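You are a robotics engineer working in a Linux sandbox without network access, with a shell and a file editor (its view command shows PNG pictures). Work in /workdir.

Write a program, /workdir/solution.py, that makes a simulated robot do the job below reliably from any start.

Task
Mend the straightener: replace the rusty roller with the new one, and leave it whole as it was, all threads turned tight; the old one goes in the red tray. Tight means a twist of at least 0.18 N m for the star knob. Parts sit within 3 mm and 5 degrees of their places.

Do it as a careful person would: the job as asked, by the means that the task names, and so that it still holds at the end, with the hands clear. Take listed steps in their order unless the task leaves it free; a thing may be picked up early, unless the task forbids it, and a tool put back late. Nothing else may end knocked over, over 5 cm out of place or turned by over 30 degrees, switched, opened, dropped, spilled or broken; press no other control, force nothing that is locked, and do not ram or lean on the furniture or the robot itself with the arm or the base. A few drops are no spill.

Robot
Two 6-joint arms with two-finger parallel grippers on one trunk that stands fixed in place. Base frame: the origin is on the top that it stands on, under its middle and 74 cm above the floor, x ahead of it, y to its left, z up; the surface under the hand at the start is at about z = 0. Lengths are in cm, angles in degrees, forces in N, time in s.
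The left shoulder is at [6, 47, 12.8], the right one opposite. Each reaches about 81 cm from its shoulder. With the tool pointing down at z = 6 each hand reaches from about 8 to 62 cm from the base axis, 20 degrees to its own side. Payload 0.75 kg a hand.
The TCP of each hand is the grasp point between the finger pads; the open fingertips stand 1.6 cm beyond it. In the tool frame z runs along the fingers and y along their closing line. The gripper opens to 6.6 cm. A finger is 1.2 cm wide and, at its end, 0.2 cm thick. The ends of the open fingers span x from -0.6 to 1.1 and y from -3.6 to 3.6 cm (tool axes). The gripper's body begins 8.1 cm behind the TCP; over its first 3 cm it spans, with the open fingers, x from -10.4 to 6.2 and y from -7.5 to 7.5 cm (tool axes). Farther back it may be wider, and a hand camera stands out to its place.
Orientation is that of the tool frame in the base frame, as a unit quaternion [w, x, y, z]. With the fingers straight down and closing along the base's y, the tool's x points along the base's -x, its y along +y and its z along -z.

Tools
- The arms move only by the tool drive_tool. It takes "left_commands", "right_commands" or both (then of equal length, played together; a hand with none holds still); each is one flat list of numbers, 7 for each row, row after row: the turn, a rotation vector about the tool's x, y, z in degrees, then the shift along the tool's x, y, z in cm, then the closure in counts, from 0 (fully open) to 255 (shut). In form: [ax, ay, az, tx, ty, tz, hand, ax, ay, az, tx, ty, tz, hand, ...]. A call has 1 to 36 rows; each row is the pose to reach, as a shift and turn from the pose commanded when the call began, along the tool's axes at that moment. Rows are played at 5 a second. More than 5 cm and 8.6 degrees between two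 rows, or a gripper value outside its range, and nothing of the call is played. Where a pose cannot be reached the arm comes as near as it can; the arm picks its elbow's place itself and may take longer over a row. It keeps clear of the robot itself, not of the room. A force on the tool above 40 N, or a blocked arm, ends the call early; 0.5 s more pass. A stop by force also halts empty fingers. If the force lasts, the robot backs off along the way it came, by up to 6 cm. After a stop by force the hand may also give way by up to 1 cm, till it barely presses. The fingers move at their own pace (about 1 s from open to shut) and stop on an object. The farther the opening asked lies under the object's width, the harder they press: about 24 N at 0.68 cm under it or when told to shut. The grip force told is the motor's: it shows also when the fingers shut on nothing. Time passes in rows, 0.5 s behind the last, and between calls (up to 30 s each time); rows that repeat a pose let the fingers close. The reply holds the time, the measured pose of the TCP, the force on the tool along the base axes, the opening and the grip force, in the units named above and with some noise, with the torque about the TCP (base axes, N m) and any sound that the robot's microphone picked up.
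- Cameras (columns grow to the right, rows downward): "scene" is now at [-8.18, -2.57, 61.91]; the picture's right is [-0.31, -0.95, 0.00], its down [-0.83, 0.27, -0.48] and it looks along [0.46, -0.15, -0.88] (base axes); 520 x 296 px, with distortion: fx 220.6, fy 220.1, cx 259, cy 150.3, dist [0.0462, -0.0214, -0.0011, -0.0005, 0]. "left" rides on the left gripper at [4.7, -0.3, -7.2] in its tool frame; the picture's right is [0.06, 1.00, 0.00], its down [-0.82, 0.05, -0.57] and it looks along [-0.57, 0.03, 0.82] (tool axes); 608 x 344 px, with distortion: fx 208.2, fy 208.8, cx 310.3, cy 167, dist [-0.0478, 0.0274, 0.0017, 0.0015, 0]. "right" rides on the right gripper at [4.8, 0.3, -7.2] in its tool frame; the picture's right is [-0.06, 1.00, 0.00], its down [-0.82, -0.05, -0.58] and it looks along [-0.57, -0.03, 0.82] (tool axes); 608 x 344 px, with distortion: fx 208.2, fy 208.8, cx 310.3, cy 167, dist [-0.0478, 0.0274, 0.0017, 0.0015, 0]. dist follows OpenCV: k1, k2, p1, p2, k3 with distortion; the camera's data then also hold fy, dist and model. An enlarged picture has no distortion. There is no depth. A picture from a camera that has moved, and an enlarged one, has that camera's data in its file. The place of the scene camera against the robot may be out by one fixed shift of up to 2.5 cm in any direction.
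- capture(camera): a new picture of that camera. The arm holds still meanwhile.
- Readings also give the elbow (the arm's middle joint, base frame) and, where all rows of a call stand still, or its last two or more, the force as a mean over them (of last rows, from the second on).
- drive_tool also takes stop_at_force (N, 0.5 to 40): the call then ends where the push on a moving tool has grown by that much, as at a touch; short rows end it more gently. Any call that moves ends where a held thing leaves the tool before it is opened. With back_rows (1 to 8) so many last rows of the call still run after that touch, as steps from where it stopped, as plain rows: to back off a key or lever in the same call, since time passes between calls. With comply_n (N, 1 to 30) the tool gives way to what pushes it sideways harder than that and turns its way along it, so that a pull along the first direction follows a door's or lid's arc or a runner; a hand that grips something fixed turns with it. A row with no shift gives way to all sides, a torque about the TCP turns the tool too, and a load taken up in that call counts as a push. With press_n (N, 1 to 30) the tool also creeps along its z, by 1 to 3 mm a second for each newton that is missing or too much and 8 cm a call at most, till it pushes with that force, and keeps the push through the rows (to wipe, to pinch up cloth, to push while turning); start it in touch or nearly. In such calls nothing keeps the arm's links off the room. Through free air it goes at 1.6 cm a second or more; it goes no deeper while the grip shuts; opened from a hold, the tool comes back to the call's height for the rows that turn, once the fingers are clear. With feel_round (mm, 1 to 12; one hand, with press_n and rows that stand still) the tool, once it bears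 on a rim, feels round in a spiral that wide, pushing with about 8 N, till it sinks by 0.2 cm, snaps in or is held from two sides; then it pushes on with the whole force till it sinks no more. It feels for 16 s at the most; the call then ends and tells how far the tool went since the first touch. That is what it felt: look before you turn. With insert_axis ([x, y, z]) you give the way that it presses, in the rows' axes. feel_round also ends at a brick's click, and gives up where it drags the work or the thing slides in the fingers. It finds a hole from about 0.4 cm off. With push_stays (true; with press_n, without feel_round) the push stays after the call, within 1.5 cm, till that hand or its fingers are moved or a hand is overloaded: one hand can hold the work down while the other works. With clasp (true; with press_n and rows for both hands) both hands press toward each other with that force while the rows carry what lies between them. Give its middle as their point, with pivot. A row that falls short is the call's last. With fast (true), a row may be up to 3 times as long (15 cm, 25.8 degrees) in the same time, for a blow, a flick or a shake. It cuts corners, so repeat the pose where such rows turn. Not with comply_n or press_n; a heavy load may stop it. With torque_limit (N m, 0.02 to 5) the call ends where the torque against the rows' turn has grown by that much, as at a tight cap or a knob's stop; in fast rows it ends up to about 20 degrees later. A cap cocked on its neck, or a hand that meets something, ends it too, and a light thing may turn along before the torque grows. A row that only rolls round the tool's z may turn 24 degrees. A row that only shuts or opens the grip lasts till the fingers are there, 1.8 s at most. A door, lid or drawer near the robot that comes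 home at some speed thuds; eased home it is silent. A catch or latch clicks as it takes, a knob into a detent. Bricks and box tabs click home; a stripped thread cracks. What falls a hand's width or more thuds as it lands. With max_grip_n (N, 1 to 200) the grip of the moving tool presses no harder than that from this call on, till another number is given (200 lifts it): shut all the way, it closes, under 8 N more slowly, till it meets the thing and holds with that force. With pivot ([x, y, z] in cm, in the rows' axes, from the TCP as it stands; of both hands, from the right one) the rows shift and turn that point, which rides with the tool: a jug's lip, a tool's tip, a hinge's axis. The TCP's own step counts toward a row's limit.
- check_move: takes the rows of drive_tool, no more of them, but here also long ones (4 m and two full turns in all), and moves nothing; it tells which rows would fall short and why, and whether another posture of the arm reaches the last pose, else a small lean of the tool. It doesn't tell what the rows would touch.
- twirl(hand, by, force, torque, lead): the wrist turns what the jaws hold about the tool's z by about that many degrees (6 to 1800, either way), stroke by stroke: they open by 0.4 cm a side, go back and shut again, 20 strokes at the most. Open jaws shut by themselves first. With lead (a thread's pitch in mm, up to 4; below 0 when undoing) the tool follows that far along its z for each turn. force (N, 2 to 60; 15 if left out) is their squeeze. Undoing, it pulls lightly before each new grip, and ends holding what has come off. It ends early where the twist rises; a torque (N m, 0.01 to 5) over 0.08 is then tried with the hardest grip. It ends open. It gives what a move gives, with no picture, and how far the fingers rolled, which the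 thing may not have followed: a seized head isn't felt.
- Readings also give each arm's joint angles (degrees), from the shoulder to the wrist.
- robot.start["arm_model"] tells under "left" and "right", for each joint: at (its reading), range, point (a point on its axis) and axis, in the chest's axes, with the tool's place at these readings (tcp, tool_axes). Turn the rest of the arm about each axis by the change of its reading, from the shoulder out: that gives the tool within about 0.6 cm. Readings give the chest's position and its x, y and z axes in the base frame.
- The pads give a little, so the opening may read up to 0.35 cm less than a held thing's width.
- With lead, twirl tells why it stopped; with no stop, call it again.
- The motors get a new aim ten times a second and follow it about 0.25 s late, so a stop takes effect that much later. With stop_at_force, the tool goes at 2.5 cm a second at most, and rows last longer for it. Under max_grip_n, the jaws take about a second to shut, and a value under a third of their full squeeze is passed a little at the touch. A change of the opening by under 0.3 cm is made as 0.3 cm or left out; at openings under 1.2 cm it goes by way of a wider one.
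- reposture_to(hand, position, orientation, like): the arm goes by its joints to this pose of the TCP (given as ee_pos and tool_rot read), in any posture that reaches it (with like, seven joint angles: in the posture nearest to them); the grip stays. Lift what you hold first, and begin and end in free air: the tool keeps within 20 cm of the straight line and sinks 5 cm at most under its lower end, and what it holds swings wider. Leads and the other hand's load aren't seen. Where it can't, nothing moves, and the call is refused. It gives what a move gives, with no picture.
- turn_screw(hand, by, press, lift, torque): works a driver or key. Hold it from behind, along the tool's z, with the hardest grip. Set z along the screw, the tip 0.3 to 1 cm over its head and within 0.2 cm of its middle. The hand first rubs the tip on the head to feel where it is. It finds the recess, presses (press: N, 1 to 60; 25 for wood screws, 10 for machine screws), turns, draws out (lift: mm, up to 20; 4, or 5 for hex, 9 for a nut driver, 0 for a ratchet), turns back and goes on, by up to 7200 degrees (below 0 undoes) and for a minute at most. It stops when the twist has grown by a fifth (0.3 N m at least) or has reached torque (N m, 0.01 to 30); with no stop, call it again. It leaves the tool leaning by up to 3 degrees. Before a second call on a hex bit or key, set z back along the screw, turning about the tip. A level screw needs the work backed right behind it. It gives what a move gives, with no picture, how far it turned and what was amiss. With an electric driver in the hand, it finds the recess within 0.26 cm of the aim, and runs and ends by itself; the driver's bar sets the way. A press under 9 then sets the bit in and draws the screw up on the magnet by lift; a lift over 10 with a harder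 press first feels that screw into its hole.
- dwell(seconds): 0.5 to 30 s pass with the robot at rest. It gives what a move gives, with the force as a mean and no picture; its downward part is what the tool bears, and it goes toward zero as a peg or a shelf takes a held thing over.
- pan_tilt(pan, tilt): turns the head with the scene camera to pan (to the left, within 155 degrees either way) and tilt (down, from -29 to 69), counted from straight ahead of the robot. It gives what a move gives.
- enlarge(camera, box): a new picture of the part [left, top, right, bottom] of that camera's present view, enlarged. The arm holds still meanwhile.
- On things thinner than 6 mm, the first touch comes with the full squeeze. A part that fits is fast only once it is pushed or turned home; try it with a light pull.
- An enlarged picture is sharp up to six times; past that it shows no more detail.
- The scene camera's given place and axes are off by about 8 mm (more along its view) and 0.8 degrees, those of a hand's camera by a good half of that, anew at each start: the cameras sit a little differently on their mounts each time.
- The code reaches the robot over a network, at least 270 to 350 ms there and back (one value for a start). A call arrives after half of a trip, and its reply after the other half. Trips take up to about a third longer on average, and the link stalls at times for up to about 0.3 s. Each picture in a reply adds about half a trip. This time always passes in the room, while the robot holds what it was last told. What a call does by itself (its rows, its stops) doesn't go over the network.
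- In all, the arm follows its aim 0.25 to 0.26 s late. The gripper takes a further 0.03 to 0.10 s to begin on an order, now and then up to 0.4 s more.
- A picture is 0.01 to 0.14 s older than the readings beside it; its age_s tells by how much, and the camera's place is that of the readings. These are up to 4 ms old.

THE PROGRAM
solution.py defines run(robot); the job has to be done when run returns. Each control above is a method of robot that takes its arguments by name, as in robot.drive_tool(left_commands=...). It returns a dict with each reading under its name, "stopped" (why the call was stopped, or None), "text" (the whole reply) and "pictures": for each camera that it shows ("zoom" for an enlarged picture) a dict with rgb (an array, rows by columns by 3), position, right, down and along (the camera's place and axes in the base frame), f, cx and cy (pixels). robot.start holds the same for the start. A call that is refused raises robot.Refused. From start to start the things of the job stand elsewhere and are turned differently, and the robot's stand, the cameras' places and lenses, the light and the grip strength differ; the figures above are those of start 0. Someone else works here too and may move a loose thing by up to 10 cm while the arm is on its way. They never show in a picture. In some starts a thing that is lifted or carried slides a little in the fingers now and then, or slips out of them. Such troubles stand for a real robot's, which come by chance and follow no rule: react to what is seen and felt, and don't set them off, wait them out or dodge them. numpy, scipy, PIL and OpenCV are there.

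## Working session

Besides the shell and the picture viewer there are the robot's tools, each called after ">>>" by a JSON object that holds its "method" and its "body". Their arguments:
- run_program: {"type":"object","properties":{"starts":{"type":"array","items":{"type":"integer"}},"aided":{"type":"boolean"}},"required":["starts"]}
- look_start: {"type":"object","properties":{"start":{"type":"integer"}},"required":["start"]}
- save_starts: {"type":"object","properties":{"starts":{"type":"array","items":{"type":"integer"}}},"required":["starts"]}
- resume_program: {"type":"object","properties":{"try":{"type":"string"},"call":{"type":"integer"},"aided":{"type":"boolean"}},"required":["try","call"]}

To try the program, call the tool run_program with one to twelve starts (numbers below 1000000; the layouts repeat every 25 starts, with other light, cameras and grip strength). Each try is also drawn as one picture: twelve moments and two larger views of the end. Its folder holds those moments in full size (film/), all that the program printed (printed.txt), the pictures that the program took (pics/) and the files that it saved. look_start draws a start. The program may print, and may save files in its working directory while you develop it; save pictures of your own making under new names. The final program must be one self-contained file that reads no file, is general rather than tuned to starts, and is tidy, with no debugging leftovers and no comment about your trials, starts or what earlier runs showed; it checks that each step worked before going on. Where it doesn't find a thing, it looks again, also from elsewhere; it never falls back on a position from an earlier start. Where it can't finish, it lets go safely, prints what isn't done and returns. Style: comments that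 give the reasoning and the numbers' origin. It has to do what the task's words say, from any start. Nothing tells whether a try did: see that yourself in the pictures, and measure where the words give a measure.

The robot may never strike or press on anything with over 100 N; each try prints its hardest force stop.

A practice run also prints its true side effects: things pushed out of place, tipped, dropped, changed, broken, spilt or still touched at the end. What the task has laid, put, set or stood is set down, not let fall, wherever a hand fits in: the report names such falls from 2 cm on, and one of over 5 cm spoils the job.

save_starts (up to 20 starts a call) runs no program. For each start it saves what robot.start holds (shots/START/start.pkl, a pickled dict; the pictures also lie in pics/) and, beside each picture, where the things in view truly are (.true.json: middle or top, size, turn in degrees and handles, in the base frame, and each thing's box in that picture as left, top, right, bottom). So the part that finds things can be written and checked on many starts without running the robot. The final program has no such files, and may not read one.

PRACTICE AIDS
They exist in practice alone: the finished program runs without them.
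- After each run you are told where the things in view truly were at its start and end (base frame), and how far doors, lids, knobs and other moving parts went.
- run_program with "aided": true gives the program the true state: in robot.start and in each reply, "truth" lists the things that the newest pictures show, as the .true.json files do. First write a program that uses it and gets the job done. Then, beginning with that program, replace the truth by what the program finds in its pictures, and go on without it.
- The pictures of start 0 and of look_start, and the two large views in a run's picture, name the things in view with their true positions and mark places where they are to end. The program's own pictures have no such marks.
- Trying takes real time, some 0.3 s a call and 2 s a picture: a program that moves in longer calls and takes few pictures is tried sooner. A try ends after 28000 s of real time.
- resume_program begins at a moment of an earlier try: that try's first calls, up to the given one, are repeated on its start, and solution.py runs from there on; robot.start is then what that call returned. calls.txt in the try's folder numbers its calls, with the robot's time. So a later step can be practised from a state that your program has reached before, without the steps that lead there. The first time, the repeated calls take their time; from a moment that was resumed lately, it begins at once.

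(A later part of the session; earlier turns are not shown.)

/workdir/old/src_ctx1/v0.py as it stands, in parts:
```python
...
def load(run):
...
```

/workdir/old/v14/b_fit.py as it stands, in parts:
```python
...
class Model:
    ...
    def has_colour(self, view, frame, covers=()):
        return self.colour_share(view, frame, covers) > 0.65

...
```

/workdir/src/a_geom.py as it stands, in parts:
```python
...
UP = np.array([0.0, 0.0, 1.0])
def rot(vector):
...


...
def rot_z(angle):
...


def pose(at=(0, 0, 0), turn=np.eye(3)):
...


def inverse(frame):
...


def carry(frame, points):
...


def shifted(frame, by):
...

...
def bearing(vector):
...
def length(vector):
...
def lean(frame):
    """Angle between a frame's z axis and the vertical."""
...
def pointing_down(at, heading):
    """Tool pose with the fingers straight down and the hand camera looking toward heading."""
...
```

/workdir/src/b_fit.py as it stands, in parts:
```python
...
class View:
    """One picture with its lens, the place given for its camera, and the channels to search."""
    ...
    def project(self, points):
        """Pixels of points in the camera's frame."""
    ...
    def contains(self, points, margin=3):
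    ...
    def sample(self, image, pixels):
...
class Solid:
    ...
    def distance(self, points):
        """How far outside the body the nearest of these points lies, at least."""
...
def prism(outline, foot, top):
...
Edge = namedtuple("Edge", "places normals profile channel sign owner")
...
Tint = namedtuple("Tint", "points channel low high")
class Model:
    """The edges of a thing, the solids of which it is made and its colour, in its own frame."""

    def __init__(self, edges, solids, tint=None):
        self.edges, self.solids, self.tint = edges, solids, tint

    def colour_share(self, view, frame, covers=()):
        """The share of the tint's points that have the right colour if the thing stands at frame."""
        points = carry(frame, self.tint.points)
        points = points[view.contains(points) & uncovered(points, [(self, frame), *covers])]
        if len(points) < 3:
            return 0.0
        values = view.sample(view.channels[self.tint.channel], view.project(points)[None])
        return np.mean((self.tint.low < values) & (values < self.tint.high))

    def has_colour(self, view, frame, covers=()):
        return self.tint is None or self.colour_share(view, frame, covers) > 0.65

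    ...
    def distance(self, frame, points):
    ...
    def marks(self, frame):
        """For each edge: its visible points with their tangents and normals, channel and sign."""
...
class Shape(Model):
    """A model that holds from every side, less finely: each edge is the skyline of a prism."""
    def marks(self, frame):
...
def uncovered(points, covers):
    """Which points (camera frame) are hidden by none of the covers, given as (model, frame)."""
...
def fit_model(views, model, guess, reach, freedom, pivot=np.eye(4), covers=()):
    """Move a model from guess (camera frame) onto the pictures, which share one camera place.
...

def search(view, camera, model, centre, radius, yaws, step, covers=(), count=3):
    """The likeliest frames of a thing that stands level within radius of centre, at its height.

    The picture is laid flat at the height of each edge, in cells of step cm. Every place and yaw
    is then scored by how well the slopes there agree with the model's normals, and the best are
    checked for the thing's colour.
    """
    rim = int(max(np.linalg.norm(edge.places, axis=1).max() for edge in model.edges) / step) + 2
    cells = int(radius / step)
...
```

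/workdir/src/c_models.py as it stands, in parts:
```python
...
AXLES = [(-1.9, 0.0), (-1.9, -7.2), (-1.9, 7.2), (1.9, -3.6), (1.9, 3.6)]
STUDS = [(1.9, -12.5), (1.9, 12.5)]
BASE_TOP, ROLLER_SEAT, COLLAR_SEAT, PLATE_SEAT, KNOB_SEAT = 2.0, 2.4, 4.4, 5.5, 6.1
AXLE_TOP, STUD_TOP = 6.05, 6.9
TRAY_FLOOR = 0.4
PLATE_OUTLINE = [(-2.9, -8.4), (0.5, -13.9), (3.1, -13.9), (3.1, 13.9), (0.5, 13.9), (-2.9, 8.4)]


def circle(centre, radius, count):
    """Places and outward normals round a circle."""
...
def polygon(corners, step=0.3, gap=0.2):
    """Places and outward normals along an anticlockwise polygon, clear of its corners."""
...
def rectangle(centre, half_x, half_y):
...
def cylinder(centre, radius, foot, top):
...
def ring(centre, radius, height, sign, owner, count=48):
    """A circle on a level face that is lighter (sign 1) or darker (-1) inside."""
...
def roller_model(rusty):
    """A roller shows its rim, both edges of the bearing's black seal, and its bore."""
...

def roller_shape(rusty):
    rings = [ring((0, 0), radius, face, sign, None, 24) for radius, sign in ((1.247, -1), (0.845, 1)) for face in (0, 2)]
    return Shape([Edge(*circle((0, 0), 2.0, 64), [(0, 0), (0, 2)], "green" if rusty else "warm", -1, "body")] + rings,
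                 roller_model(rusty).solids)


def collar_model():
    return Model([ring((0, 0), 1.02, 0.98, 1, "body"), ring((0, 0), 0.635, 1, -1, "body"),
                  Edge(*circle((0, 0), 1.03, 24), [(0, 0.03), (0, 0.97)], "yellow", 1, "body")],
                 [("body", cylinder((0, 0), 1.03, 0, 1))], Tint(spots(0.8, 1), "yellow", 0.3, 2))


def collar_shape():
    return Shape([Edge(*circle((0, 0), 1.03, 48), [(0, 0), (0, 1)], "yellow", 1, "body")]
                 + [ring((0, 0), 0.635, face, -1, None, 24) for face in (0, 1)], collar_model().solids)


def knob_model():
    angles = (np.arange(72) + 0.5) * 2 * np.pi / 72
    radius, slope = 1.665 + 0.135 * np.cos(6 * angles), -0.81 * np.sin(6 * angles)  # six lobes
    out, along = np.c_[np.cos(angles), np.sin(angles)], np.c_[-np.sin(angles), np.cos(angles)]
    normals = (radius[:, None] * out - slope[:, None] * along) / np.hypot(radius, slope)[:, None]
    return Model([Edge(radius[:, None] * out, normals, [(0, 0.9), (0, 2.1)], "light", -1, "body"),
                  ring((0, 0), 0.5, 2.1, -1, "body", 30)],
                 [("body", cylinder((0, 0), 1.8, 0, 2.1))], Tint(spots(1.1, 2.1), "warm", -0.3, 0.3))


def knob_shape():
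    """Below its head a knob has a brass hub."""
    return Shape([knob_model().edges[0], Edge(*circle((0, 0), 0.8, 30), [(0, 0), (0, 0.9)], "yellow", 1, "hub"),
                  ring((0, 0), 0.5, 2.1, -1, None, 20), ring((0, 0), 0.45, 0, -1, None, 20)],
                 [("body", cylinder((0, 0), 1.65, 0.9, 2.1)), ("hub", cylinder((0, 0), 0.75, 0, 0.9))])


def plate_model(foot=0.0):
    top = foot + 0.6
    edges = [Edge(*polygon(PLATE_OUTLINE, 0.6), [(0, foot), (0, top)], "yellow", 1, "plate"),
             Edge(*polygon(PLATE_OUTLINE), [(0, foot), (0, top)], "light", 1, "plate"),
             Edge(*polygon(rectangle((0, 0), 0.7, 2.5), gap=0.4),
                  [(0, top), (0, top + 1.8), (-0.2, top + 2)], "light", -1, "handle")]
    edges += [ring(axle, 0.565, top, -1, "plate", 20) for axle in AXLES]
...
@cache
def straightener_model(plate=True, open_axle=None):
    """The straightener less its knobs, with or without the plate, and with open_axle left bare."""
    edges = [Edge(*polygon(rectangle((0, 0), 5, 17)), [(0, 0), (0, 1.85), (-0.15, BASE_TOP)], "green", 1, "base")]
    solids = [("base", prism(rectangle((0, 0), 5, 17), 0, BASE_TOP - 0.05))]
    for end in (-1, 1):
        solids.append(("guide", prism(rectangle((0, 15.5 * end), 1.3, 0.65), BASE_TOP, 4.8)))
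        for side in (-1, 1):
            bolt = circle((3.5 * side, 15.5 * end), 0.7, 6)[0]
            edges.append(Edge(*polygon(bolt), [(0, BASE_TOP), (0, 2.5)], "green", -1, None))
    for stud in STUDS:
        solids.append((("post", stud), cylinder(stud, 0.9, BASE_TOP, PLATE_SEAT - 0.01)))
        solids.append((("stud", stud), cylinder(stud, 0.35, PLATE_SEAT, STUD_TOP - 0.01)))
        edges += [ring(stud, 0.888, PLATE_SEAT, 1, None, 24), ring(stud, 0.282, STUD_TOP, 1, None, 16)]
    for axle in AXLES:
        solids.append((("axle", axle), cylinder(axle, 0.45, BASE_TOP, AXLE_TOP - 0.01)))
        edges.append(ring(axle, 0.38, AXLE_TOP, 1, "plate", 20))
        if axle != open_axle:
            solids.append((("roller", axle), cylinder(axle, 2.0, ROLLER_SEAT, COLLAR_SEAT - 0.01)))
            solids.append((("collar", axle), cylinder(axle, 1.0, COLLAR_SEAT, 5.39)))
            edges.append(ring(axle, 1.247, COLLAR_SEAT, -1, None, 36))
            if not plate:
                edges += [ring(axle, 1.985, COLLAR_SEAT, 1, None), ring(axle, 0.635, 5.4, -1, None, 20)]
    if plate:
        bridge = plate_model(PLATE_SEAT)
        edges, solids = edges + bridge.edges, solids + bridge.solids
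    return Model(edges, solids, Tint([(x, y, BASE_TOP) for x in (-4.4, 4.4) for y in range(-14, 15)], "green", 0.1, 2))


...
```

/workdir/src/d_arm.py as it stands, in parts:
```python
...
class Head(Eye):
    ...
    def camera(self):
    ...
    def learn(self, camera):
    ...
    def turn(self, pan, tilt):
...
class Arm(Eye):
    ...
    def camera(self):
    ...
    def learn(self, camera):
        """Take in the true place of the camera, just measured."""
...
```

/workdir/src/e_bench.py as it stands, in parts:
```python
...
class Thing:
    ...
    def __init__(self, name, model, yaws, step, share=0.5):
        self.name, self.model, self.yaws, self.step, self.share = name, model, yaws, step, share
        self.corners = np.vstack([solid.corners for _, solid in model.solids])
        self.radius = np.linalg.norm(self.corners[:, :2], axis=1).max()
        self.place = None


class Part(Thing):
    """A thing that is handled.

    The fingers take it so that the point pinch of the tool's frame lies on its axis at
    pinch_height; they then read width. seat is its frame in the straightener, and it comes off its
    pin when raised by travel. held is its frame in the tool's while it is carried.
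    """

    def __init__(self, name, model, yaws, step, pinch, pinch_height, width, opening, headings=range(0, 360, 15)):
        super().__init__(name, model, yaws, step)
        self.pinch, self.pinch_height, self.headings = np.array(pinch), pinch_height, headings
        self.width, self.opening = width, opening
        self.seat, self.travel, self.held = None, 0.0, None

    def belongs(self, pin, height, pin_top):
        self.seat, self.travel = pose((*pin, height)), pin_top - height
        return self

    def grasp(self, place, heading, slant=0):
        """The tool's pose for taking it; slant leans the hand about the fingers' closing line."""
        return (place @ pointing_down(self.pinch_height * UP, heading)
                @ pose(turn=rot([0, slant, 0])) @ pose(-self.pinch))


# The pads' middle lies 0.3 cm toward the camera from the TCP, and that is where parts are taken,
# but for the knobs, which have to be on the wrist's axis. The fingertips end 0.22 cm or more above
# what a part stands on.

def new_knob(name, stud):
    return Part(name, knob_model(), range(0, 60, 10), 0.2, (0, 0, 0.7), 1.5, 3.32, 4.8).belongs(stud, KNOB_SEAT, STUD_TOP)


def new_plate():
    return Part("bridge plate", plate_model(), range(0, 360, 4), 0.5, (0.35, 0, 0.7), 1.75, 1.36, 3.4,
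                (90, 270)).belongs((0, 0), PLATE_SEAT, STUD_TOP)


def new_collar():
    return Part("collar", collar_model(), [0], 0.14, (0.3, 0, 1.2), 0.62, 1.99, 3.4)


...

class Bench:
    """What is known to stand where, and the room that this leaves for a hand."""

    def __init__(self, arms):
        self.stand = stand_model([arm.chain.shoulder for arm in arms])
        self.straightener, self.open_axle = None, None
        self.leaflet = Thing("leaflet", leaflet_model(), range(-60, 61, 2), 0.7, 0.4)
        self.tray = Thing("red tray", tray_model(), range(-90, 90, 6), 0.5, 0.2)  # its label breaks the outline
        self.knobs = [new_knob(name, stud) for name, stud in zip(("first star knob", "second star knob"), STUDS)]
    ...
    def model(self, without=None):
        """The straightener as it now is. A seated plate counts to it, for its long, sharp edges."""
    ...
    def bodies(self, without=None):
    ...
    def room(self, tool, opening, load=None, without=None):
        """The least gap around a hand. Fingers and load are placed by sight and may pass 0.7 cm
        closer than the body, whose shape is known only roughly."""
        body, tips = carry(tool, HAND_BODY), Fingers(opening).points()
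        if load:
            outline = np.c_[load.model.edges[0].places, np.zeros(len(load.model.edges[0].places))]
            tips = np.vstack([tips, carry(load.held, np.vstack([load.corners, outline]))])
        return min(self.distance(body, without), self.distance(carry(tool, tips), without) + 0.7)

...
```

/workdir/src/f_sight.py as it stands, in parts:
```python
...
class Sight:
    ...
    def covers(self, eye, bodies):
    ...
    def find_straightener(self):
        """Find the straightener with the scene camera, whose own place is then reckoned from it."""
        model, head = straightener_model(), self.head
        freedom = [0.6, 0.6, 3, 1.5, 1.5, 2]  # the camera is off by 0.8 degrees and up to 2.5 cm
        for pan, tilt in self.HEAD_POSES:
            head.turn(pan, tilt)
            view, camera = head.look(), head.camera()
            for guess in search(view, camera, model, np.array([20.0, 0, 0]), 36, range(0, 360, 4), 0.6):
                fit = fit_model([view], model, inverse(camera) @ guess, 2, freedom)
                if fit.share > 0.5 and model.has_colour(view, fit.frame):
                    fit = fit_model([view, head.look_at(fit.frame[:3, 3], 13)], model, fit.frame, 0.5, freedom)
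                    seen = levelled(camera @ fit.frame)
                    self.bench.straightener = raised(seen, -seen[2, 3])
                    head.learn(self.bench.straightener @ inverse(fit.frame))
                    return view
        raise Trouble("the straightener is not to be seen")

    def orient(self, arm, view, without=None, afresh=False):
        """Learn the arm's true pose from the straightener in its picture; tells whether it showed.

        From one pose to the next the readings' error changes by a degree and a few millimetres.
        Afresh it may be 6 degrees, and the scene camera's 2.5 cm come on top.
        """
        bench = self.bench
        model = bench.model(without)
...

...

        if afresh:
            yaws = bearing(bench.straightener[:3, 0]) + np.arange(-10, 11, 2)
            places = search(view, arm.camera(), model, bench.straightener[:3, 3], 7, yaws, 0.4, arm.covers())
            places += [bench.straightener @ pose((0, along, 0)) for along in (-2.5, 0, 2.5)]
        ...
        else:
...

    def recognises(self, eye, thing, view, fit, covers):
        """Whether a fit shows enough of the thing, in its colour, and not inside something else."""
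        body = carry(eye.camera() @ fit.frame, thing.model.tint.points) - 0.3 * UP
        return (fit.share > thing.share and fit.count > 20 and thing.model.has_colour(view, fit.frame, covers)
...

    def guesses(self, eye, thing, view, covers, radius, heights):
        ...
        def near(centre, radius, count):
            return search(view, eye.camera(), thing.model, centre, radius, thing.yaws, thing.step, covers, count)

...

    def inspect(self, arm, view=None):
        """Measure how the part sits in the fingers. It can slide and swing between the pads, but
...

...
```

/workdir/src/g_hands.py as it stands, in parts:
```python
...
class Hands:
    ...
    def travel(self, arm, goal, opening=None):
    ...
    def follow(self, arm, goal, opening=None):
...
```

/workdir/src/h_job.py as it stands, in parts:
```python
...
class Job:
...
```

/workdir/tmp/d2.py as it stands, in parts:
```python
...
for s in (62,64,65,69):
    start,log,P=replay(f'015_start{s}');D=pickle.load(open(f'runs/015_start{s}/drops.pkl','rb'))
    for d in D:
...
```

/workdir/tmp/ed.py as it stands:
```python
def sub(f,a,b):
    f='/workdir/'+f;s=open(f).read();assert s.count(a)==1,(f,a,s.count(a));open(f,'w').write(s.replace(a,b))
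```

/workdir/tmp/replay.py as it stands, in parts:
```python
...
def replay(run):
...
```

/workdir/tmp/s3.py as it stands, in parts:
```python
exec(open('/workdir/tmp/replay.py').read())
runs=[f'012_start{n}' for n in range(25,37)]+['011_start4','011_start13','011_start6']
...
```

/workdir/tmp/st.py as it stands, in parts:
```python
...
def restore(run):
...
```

```bash
cd /workdir && cat > src/z_run.py <<'EOF'
def run(robot):
    job = Job(robot)
    steps = job.steps()
    for done, (_, step) in enumerate(steps):
        try:
            step()
        except (Trouble, Mishap, robot.Refused) as reason:
            print(f"Stopped: {reason}. Not done: {'; '.join(name for name, _ in steps[done:])}.")
            break
    else:
        print("The straightener is mended, and the rusty roller lies in the red tray.")
    for arm in job.arms:
        try:
            job.hands.let_go(arm)
            job.hands.follow(arm, arm.rest)
        except (Trouble, Mishap, robot.Refused) as reason:
            print(f"The {arm.name} hand is not back at rest: {reason}.")
EOF
time python3 tmp/d2.py
```

```text
62 second sta 180 -> 179 [0.06 0.15 0.16] 75 0.53 next [(50, np.float64(0.43), 7)] 2.0
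62 second sta 180 -> 178 [ 0.18 -0.03  0.15] 90 0.63 next [(49, np.float64(0.42), 15)] 2.2
62 first star 180 -> 11 [ 0.06 -0.12 -0.99] 52 0.45 next [(37, np.float64(0.36), 41)] 2.1
62 first star 180 -> 0 [ 0.05 -0.02 -0.85] 79 0.68 next [(90, np.float64(0.58), 178)] 2.0
62 collar 0 -> 25 [-0.03  0.17 -0.64] 27 0.33 next [(15, np.float64(0.18), 53)] 0.4
62 collar 0 -> 1 [-0.02  0.01  0.17] 64 0.78 next [(32, np.float64(0.39), 37)] 0.4
62 rusty roll 0 -> 0 [-0.03 -0.02  0.07] 122 0.92 next [(51, np.float64(0.39), 28)] 0.5
62 rusty roll 0 -> 0 [-0.01  0.01  0.12] 104 0.79 next [(41, np.float64(0.31), 34)] 0.5
62 new roller 41 -> 42 [-0.04  0.11 -0.2 ] 75 0.57 next [(25, np.float64(0.19), 33)] 0.6
62 new roller 41 -> 42 [-0.01  0.13 -0.02] 69 0.52 next [(8, np.float64(0.1), 96)] 0.6
64 collar 0 -> 1 [-0.01 -0.    0.12] 73 0.89 next [(43, np.float64(0.52), 22)] 0.4
64 collar 0 -> 1 [-0.    0.03  0.15] 73 0.89 next [(38, np.float64(0.46), 27)] 0.4
64 rusty roll 15 -> 14 [-0.04 -0.    0.  ] 101 0.77 next [(39, np.float64(0.3), 39)] 0.5
64 rusty roll 15 -> 15 [-0.04  0.04  0.01] 99 0.75 next [(22, np.float64(0.17), 48)] 0.5
64 new roller 0 -> 8 [0.05 0.15 0.03] 92 0.7 next [(24, np.float64(0.18), 37)] 0.5
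64 new roller 0 -> 6 [-0.11  0.17  1.49] 27 0.22 next [(20, np.float64(0.15), 30)] 0.5
65 second sta 44 -> 45 [0.17 0.11 0.43] 107 0.88 next [(24, np.float64(0.2), 49)] 2.3
65 second sta 44 -> 135 [ 0.02 -0.23  1.32] 67 0.48 next [(25, np.float64(0.21), 85)] 2.1
65 new roller 0 -> 10 [-0.19 -0.28  0.04] 86 0.65 next [(15, np.float64(0.19), 91)] 0.6
65 new roller 0 -> 4 [-0.2  -0.45 -0.24] 64 0.48 next [(9, np.float64(0.12), 90)] 0.6
69 first star 180 -> 179 [ 0.05 -0.11  0.22] 63 0.41 next [(43, np.float64(0.34), 30)] 2.2
69 first star 180 -> 1 [ 0.27 -0.24 -0.47] 54 0.47 next [(63, np.float64(0.44), 178)] 2.2
69 collar 90 -> 90 [-0.1   0.01 -0.12] 48 0.59 next [(17, np.float64(0.21), 83)] 0.4
69 collar 90 -> 90 [-0.08  0.04  0.02] 41 0.5 next [(13, np.float64(0.16), 57)] 0.4
69 rusty roll 90 -> 90 [0.06 0.07 0.01] 94 0.71 next [(20, np.float64(0.15), 56)] 0.5
69 rusty roll 90 -> 92 [0.05 0.04 0.1 ] 34 0.44 next [(17, np.float64(0.13), 88)] 0.6
69 new roller 0 -> 11 [-0.19  0.08  0.03] 81 0.61 next [(27, np.float64(0.2), 45)] 0.6
69 new roller 0 -> 3 [-0.31  0.15 -0.1 ] 45 0.34 next [(38, np.float64(0.29), 44)] 0.5
real	0m29.690s
user	0m28.891s
sys	0m0.598s
```

View /workdir/tmp/o.png

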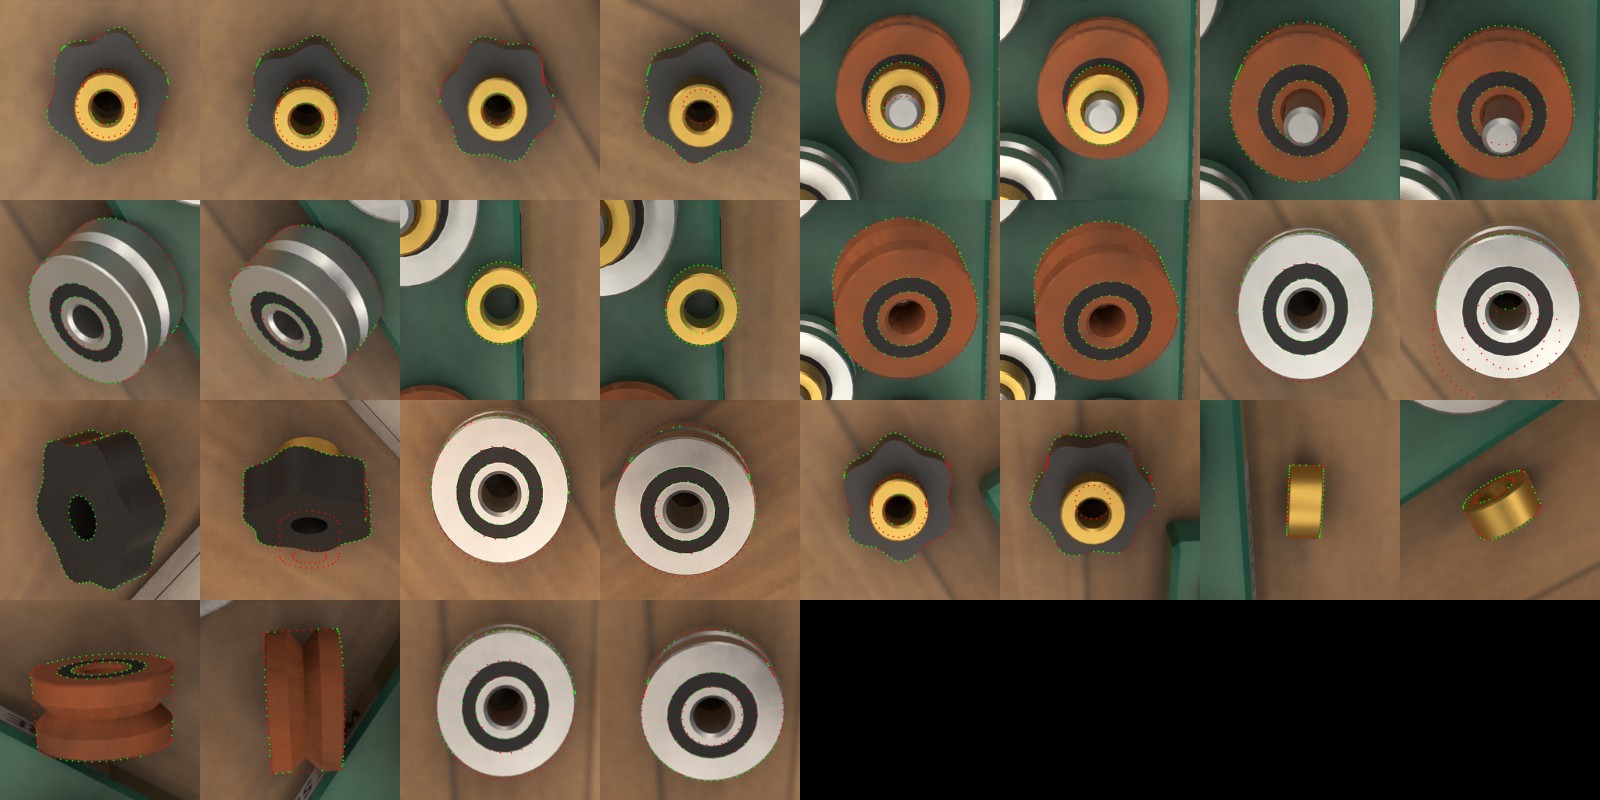

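```bash
cd /workdir && mkdir -p old/v15 && cp src/* old/v15/ && cat > tmp/p1.py <<'EOF'
exec(open('/workdir/tmp/ed.py').read())
s=open('/workdir/src/b_fit.py').read()
i=s.index('def search(')
s=s[:i]+'''def level_stances(yaws):
    return [pose(turn=rot_z(yaw)) for yaw in yaws]


def search(view, camera, model, centre, radius, stances, step, covers=(), count=3):
    """The likeliest frames of a thing that stands within radius of centre, at its height.

    stances lists the frames that it may have, reckoned from where it stands. The picture is laid
    flat at the height of each edge, in cells of step cm. Every place and stance is then scored by
    how well the slopes there agree with the model's edges, and the best are checked for colour.
    """
    rim = int(max(np.abs(carry(stance, model.corners)[:, :2]).max() for stance in stances) / step) + 2
    cells = int(radius / step)
    offsets = step * np.arange(-cells - rim, cells + rim + 1)
    xs, ys = np.meshgrid(centre[0] + offsets, centre[1] + offsets, indexing="ij")

    @cache
    def layer(level):
        points = carry(inverse(camera), np.dstack([xs, ys, np.full_like(xs, centre[2] + level * step)]))
        return view.project(points), view.contains(points) & uncovered(points.reshape(-1, 3), covers).reshape(xs.shape)

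    @cache
    def slopes(level, channel):
        pixels, shown = layer(level)
        slope = np.array(np.gradient(cv2.GaussianBlur(view.sample(view.channels[channel], pixels), (0, 0), 0.7)))
        return slope * (shown / (np.hypot(*slope) + 0.1)).astype(np.float32)  # no edge counts above 1

    size = 2 * cells + 1
    scores = np.zeros((len(stances), size, size), np.float32)
    for score, stance in zip(scores, stances):
        frame = inverse(camera) @ shifted(stance, centre)
        for points, tangents, normals, channel, sign in model.marks(frame):
            across = np.cross(tangents, points - inverse(frame)[:3, 3])
            across = (across * (across * normals).sum(1)[:, None] @ stance[:3, :3].T)[:, :2]
            across /= np.linalg.norm(across, axis=1)[:, None] + 1e-9
            spots, distinct = np.unique(np.round(carry(stance, points) / step).astype(int), axis=0, return_index=True)
            stride = 1 + len(spots) // 50
            for (row, column, level), (across_x, across_y) in zip((spots[::stride] + (rim, rim, 0)).tolist(),
                                                                  across[distinct[::stride]].tolist()):
                slope = slopes(level, channel)[:, row:row + size, column:column + size]
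                agreement = across_x * slope[0] + across_y * slope[1]
                score += -sign * agreement if sign else np.abs(agreement)
    best = scores.max(0)
    peaks = np.argwhere((best == cv2.dilate(best, np.ones((9, 9), np.uint8))) & (best > 0))
    frames = (shifted(stances[scores[:, row, column].argmax()], centre + step * np.array([row - cells, column - cells, 0]))
              for row, column in sorted(peaks, key=lambda peak: -best[tuple(peak)]))
    return list(islice((frame for frame in frames if model.has_colour(view, inverse(camera) @ frame, covers)), count))


'''
open('/workdir/src/b_fit.py','w').write(s)
sub('src/b_fit.py','''        self.edges, self.solids, self.tint = edges, solids, tint
''','''        self.edges, self.solids, self.tint = edges, solids, tint
        self.corners = np.array([corner for _, solid in solids for corner in solid.corners])
''')
sub('src/b_fit.py','return self.tint is None or self.colour_share','return self.colour_share')
sub('src/f_sight.py','36, range(0, 360, 4), 0.6)','36, level_stances(range(0, 360, 4)), 0.6)')
sub('src/f_sight.py','''            yaws = bearing(bench.straightener[:3, 0]) + np.arange(-10, 11, 2)
            places = search(view, arm.camera(), model, bench.straightener[:3, 3], 7, yaws, 0.4, arm.covers())''',
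'''            stances = level_stances(bearing(bench.straightener[:3, 0]) + np.arange(-10, 11, 2))
            places = search(view, arm.camera(), model, bench.straightener[:3, 3], 7, stances, 0.4, arm.covers())''')
sub('src/f_sight.py','thing.model, centre, radius, thing.yaws, thing.step, covers, count)','thing.model, centre, radius, level_stances(thing.yaws), thing.step, covers, count)')
sub('src/e_bench.py','''        self.corners = np.vstack([solid.corners for _, solid in model.solids])
        self.radius = np.linalg.norm(self.corners[:, :2], axis=1).max()''','''        self.radius = np.linalg.norm(model.corners[:, :2], axis=1).max()''')
sub('src/e_bench.py','np.vstack([load.corners, outline])','np.vstack([load.model.corners, outline])')
EOF
python3 tmp/p1.py; grep -n "\.corners" src/*; cat tmp/s3.py; cat > tmp/m1.py <<'EOF'
exec(open('/workdir/tmp/replay.py').read())
# measure the hub on overturned knobs
for s in (62,69):
    start,log,P=replay(f'015_start{s}');D=pickle.load(open(f'runs/015_start{s}/drops.pkl','rb'))
    for d in D:
        if d[1] is None or 'knob' not in d[0] or d[1]['tilt']<170: continue
        name,t,k0,k,arm,cam,mount,DD,guess=d;v=P[k+1]['view'];c=carry(DD,t['centre'])
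        res=[]
        for R in (.78,.8,.82,.84,.86,.88,.9):
          for hb in (.4,.42,.44,.46):
            m=Shape([knob_model().edges[0]._replace(channel='warm'),ring((0,0),R,0,1,None,30),ring((0,0),hb,0,-1,None,20)],knob_shape().solids)
            f=max((fit_model([v],m,inverse(cam)@pose(c,rot([0,180,0])@rot_z(sp))@pose((0,0,-1.05)),1.5,[2,2,20,1,1,.1],pose((0,0,1))) for sp in (0,20,40)),key=lambda f:f.count)
            res.append((f.count,round(f.share,2),R,hb))
        print(s,sorted(res)[::-1][:5])
EOF
python3 tmp/m1.py
```

```text
src/b_fit.py:50:        self.corners = np.array(corners, float)
src/b_fit.py:89:        self.corners = np.array([corner for _, solid in solids for corner in solid.corners])
src/b_fit.py:243:    rim = int(max(np.abs(carry(stance, model.corners)[:, :2]).max() for stance in stances) / step) + 2
src/e_bench.py:9:        self.radius = np.linalg.norm(model.corners[:, :2], axis=1).max()
src/e_bench.py:114:            tips = np.vstack([tips, carry(load.held, np.vstack([load.model.corners, outline]))])
exec(open('/workdir/tmp/replay.py').read())
runs=[f'012_start{n}' for n in range(25,37)]+['011_start4','011_start13','011_start6']
for run in runs[int(sys.argv[1])::2]:
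    start,log=pickle.load(open(f'runs/{run}/log.pkl','rb'));n=int(run.split('start')[1])%25;t=truth(n)
    class R:
        def __init__(s): s.start=start;s.z=0
        def pan_tilt(s,**k): return log[0][2]
        def capture(s,**k): return log[1][2]
        def enlarge(s,**k):
            s.z+=1
            return log[2][2] if s.z==1 else dict(pictures=dict(zoom=log[1][2]['pictures']['scene']))
    job=Job(R());job.look_around();b=job.bench;D=pose((14,t['bridge plate']['centre'][1],0))@inverse(b.straightener)
    print(run,[((D@th.place)[:2,3]-t[key].get("centre",t[key].get("top"))[:2]).round(1).tolist() for th,key in((b.leaflet,'leaflet'),(b.tray,'red tray'),(b.spare,'new roller'))],job.sight.head.link.robot.z)
62 [(96, np.float64(0.72), 0.86, 0.42), (90, np.float64(0.67), 0.86, 0.44), (87, np.float64(0.65), 0.84, 0.42), (85, np.float64(0.63), 0.86, 0.46), (83, np.float64(0.62), 0.88, 0.44)]
62 [(93, np.float64(0.64), 0.86, 0.42), (91, np.float64(0.62), 0.86, 0.44), (89, np.float64(0.61), 0.88, 0.44), (89, np.float64(0.61), 0.86, 0.4), (88, np.float64(0.6), 0.86, 0.46)]
62 [(103, np.float64(0.65), 0.88, 0.46), (102, np.float64(0.7), 0.86, 0.44), (99, np.float64(0.68), 0.86, 0.42), (99, np.float64(0.63), 0.88, 0.44), (95, np.float64(0.6), 0.82, 0.46)]
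62 [(87, np.float64(0.6), 0.9, 0.44), (87, np.float64(0.6), 0.9, 0.42), (87, np.float64(0.6), 0.86, 0.42), (86, np.float64(0.59), 0.88, 0.44), (86, np.float64(0.59), 0.86, 0.4)]
69 [(96, np.float64(0.66), 0.86, 0.42), (96, np.float64(0.66), 0.86, 0.4), (92, np.float64(0.63), 0.86, 0.44), (89, np.float64(0.61), 0.88, 0.46), (86, np.float64(0.59), 0.88, 0.44)]
69 [(62, np.float64(0.42), 0.88, 0.4), (61, np.float64(0.42), 0.88, 0.44), (61, np.float64(0.42), 0.88, 0.42), (59, np.float64(0.4), 0.9, 0.46), (57, np.float64(0.39), 0.86, 0.4)]
```

```bash
cd /workdir && cat > tmp/p2.py <<'EOF'
exec(open('/workdir/tmp/ed.py').read())
sub('src/b_fit.py','''    def __init__(self, edges, solids, tint=None):
        self.edges, self.solids, self.tint = edges, solids, tint
''','''    def __init__(self, edges, solids, *tints):
        self.edges, self.solids, self.tints = edges, solids, tints
''')
sub('src/b_fit.py','''        """The share of the tint's points that have the right colour if the thing stands at frame."""
        points = carry(frame, self.tint.points)
        points = points[view.contains(points) & uncovered(points, [(self, frame), *covers])]
        if len(points) < 3:
            return 0.0
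        values = view.sample(view.channels[self.tint.channel], view.project(points)[None])
        return np.mean((self.tint.low < values) & (values < self.tint.high))
''','''        """The share of points with the right colour if the thing stands at frame, for the worst tint in sight."""
        shares = []
        for points, channel, low, high in self.tints:
            points = carry(frame, points)
            points = points[view.contains(points) & uncovered(points, [(self, frame), *covers])]
            if len(points) > 2:
                values = view.sample(view.channels[channel], view.project(points)[None])
                shares.append(np.mean((low < values) & (values < high)))
        return min(shares, default=0.0)
''')
s=open('/workdir/src/c_models.py').read()
i=s.index('def roller_shape');j=s.index('@cache\ndef straightener_model')
s=s[:i]+'''def roller_shape(rusty):
    model = roller_model(rusty)
    skylines = [Edge(*circle((0, 0), 2.0, 48), [(0, 0), (0, 2)], channel, sign, "body")
                for channel, sign in (("green" if rusty else "warm", -1), ("light", 0))]
    seals = [ring((0, 0), radius, face, sign, None, 24) for radius, sign in ((1.247, -1), (0.845, 1)) for face in (0, 2)]
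    skin = np.vstack([spots(1.6, -0.01), spots(1.6, 2.01), spots(2.1, 1)])
    return Shape(skylines + seals, model.solids, model.tints[0]._replace(points=skin))


def collar_model():
    return Model([ring((0, 0), 1.02, 0.98, 1, "body"), ring((0, 0), 0.635, 1, -1, "body"),
                  Edge(*circle((0, 0), 1.03, 24), [(0, 0.03), (0, 0.97)], "yellow", 1, "body")],
                 [("body", cylinder((0, 0), 1.03, 0, 1))], Tint(spots(0.8, 1), *BRASS))


def collar_shape():
    skylines = [Edge(*circle((0, 0), 1.03, 36), [(0, 0), (0, 1)], channel, sign, "body")
                for channel, sign in (("yellow", 1), ("light", 0))]
    return Shape(skylines + [ring((0, 0), 0.635, face, -1, None, 24) for face in (0, 1)], collar_model().solids,
                 Tint(np.vstack([spots(0.8, -0.01), spots(0.8, 1.01), spots(1.12, 0.5)]), *BRASS))


def knob_model():
    """Its colour is taken close to the hole, where a knob that lies on its head shows its brass hub."""
    angles = (np.arange(72) + 0.5) * 2 * np.pi / 72
    radius, slope = 1.665 + 0.135 * np.cos(6 * angles), -0.81 * np.sin(6 * angles)  # six lobes
    out, along = np.c_[np.cos(angles), np.sin(angles)], np.c_[-np.sin(angles), np.cos(angles)]
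    normals = (radius[:, None] * out - slope[:, None] * along) / np.hypot(radius, slope)[:, None]
    return Model([Edge(radius[:, None] * out, normals, [(0, 0.9), (0, 2.1)], "light", -1, "body"),
                  ring((0, 0), 0.5, 2.1, -1, "body", 30)],
                 [("body", cylinder((0, 0), 1.8, 0, 2.1))], Tint(spots(0.7, 2.1), *GREY))


def knob_shape():
    lobes, hole = knob_model().edges
    return Shape([lobes, lobes._replace(channel="warm"), hole._replace(owner=None),
                  Edge(*circle((0, 0), 0.86, 30), [(0, 0), (0, 0.9)], "yellow", 1, "hub"),
                  ring((0, 0), 0.86, 0, 1, None, 24), ring((0, 0), 0.42, 0, -1, None, 20)],
                 [("body", cylinder((0, 0), 1.6, 0.9, 2.1)), ("hub", cylinder((0, 0), 0.8, 0, 0.9))],
                 Tint(np.vstack([spots(0.7, 2.11), spots(1.3, 0.89), spots(1.7, 1.5)]), *GREY),
                 Tint(spots(0.65, -0.01), *BRASS))


def plate_model(foot=0.0):
    top = foot + 0.6
    edges = [Edge(*polygon(PLATE_OUTLINE, 0.6), [(0, foot), (0, top)], "yellow", 1, "plate"),
             Edge(*polygon(PLATE_OUTLINE), [(0, foot), (0, top)], "light", 1, "plate"),
             Edge(*polygon(rectangle((0, 0), 0.7, 2.5), gap=0.4),
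                  [(0, top), (0, top + 1.8), (-0.2, top + 2)], "light", -1, "handle")]
    edges += [ring(axle, 0.565, top, -1, "plate", 20) for axle in AXLES]
    edges += [ring(stud, 0.507, top, -1, "plate", 20) for stud in STUDS]
    return Model(edges, [("plate", prism(np.array(PLATE_OUTLINE) * (1.03, 1.01), foot, top - 0.01)),
                         ("handle", prism(rectangle((0, 0), 0.8, 2.6), top, top + 2))],
                 Tint([(2.6, y, top) for y in range(-11, 12)], *BRASS),
                 Tint([(0, y / 2, top + 2.01) for y in range(-4, 5)], "yellow", -1, 0.3))


def plate_shape():
    model = plate_model()
    holes = [ring(pin, 0.55, face, -1, None, 12) for pin in AXLES + STUDS for face in (0, 0.6)]
    return Shape(model.edges[:3] + holes, model.solids, *model.tints, Tint([(0, y, -0.01) for y in range(-7, 8)], *BRASS))


'''+s[j:]
s=s.replace('''(0.5, 13.9), (-2.9, 8.4)]
''','''(0.5, 13.9), (-2.9, 8.4)]
BRASS, GREY = ("yellow", 0.3, 2), ("warm", -0.3, 0.3)  # channels and their ranges, under all the lights
''')
open('/workdir/src/c_models.py','w').write(s)
sub('src/f_sight.py','thing.model.tint.points','thing.model.tints[0].points')
s=open('/workdir/src/e_bench.py').read()
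i=s.index('class Part(');j=s.index('class Bench')
s=s[:i]+'''class Part(Thing):
    """A thing that is handled.

    The fingers take it so that the point pinch of the tool's frame lies on its axis at
    pinch_height; they then read width. seat is its frame in the straightener, and it comes off its
    pin when raised by travel. held is its frame in the tool's while it is carried.

    A part that is astray may have fallen over. It is then sought by its shape, in each of the
    tilts in which it can come to rest.
    """

    def __init__(self, name, model, yaws, step, pinch, pinch_height, width, opening, headings=range(0, 360, 15)):
        super().__init__(name, model, yaws, step)
        self.pinch, self.pinch_height, self.headings = np.array(pinch), pinch_height, headings
        self.width, self.opening = width, opening
        self.seat, self.travel, self.held = None, 0.0, None
        self.astray, self.shape, self.stances = False, None, []
        self.middle = model.corners[:, 2].max() / 2 * UP

    def belongs(self, pin, height, pin_top):
        self.seat, self.travel = pose((*pin, height)), pin_top - height
        return self

    def falls(self, shape, tilts, bearings, spins=(0,)):
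        self.shape = shape
        self.stances = [self.resting(rot_z(way) @ rot([0, tilt, 0]) @ rot_z(spin)) for tilt in tilts for spin in spins
                        for way in (bearings if tilt % 180 or len(self.headings) == 2 else [0])]
        return self

    def resting(self, turn, at=(0, 0, 0)):
        """Its frame when it lies so turned on a level face, with its middle over a point of that."""
        return pose(at - np.r_[(turn @ self.middle)[:2], (self.shape.corners @ turn[2]).min()], turn)

    def grasp(self, place, heading, slant=0):
        """The tool's pose for taking it; slant leans the hand about the fingers' closing line."""
        return (place @ pointing_down(self.pinch_height * UP, heading)
                @ pose(turn=rot([0, slant, 0])) @ pose(-self.pinch))


# The pads' middle lies 0.3 cm toward the camera from the TCP, and that is where parts are taken,
# but for the knobs, which have to be on the wrist's axis. The fingertips end 0.22 cm or more above
# what a part stands on.

def new_knob(name, stud):
    knob = Part(name, knob_model(), range(0, 60, 10), 0.2, (0, 0, 0.7), 1.5, 3.32, 4.8)
    return knob.belongs(stud, KNOB_SEAT, STUD_TOP).falls(knob_shape(), (0, 45, 90, 135, 180), range(0, 360, 30), (0, 30))


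def new_plate():
    plate = Part("bridge plate", plate_model(), range(0, 360, 4), 0.5, (0.35, 0, 0.7), 1.75, 1.36, 3.4, (90, 270))
    return plate.belongs((0, 0), PLATE_SEAT, STUD_TOP).falls(plate_shape(), (0, 40, -40, 140, -140, 180), range(0, 360, 6))


def new_collar():
    collar = Part("collar", collar_model(), [0], 0.14, (0.3, 0, 1.2), 0.62, 1.99, 3.4)
    return collar.falls(collar_shape(), (0, 30, 60, 90), range(0, 360, 30))


def new_roller(name, rusty):
    roller = Part(name, roller_model(rusty), [0], 0.18, (0.3, 0, 0.7), 1.25, 3.95, 5.4)
    return roller.falls(roller_shape(rusty), (0, 30, 60, 90), range(0, 360, 30))


'''+s[j:]
open('/workdir/src/e_bench.py','w').write(s)
sub('src/f_sight.py','''    def inspect(self''','''    def spot_fallen(self, eye, part, view, radius=14):
        """Look for a part that may lie anyhow, on the bench or on the straightener."""
        camera, covers = eye.camera(), self.covers(eye, self.bench.bodies(part))
        freedom = [20, 20, 20, 1, 1, 1]

        def merit(fit):  # the edge points that fit, less half of those that do not
            return fit.count * (1.5 - 0.5 / max(fit.share, 0.01))

        def fit_near(rough):
            middle = carry(rough, part.middle)
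            close = eye.look_at(carry(inverse(camera), middle), part.radius + 3)
            reach = np.degrees(3.5 * part.step / length(middle - camera[:3, 3]))
            turns = [stance[:3, :3] for stance in part.stances if part.radius < 3 or abs(stance[:3, 1] @ rough[:3, 1]) > 0.999]
            fits = (fit_model([close], part.shape, inverse(camera) @ pose(middle - turn @ part.middle, turn), reach, freedom,
                              pose(part.middle), covers) for turn in [rough[:3, :3], *turns])
            return [fit for fit in fits if part.shape.has_colour(close, fit.frame, covers)
                    and self.bench.distance(carry(camera @ fit.frame, [part.middle]), part) > 0.2]

        roughs = [rough for height in (0, BASE_TOP, KNOB_SEAT) for rough in search(
            view, camera, part.shape, np.r_[part.place[:2, 3], height], radius, part.stances, part.step, covers, 2)]
        self.debug = [(rough, max(fit_near(rough), key=merit, default=None)) for rough in roughs]
        self.merit = merit

    def inspect(self''')
EOF
python3 tmp/p2.py; cat > tmp/d3.py <<'EOF'
exec(open('/workdir/tmp/st.py').read())
import time
def shrink(v,k):
    return View(dict(rgb=cv2.resize(v.rgb,None,fx=k,fy=k,interpolation=cv2.INTER_AREA),f=v.focal[0]*k,fy=v.focal[1]*k,cx=(v.centre[0]+.5)*k-.5,cy=(v.centre[1]+.5)*k-.5,dist=v.dist,position=v.given[:3,3],right=v.given[:3,0],down=v.given[:3,1],along=v.given[:3,2]))
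def cases(seeds):
  for s in seeds:
    job,S,at,P=restore(f'015_start{s}');b=job.bench;T={t.name:t for t in b.things}
    for d in pickle.load(open(f'runs/015_start{s}/drops.pkl','rb')):
        if d[1] is None: continue
        name,t,k0,k,arm,cam,mount,DD,guess=d
        st=[x for x in S if x['k']==k and x['f']=='orient'][0];e,a,kw=at(st);e.learn(cam);part=T[name];c=carry(DD,t['centre'])
        v=P[k]['view'];z=P[k+1]['view'] if name!='bridge plate' else None
        def look_at(p,r,z=z,v=v):
            if z is None: return v
            q=carry(inverse(z.given)@v.given,p)
            if z.contains(q[None],60)[0]: return shrink(z,.625)
            return v
        e.look_at=look_at;part.place=guess if length(guess[:2,3]-c[:2])<12 else pose(c)
        yield s,job,e,part,v,z,t,c
if __name__=='__main__':
  for s,job,e,part,v,z,t,c in cases(map(int,sys.argv[1:])):
    t0=time.time();job.sight.spot_fallen(e,part,v);cam=e.camera()
    print(s,part.name,t['tilt'],c,round(time.time()-t0),'s')
    for r,f in job.sight.debug:
        print('    rough',carry(r,part.middle)-c,round(lean(r)),f and f'{carry(cam@f.frame,part.middle)-c} {lean(cam@f.frame):.0f} n{f.count} {f.share:.2f} m{job.sight.merit(f):.0f}')
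EOF
(python3 tmp/d3.py 62 65 > tmp/a.txt 2>&1 & python3 tmp/d3.py 64 69 > tmp/b.txt 2>&1; wait); cat tmp/a.txt tmp/b.txt
```

```text
Still running in the background as job /tmp/bash_jobs.1000/63da2cfe5a70 (pid 5100).
```

```bash
cd /workdir; cat tmp/a.txt tmp/b.txt; ps aux | grep d3.py | head -3
```

```text
agent     5130  0.0  0.0   4320  2644 ?        S    12:59   0:00 grep d3.py
```

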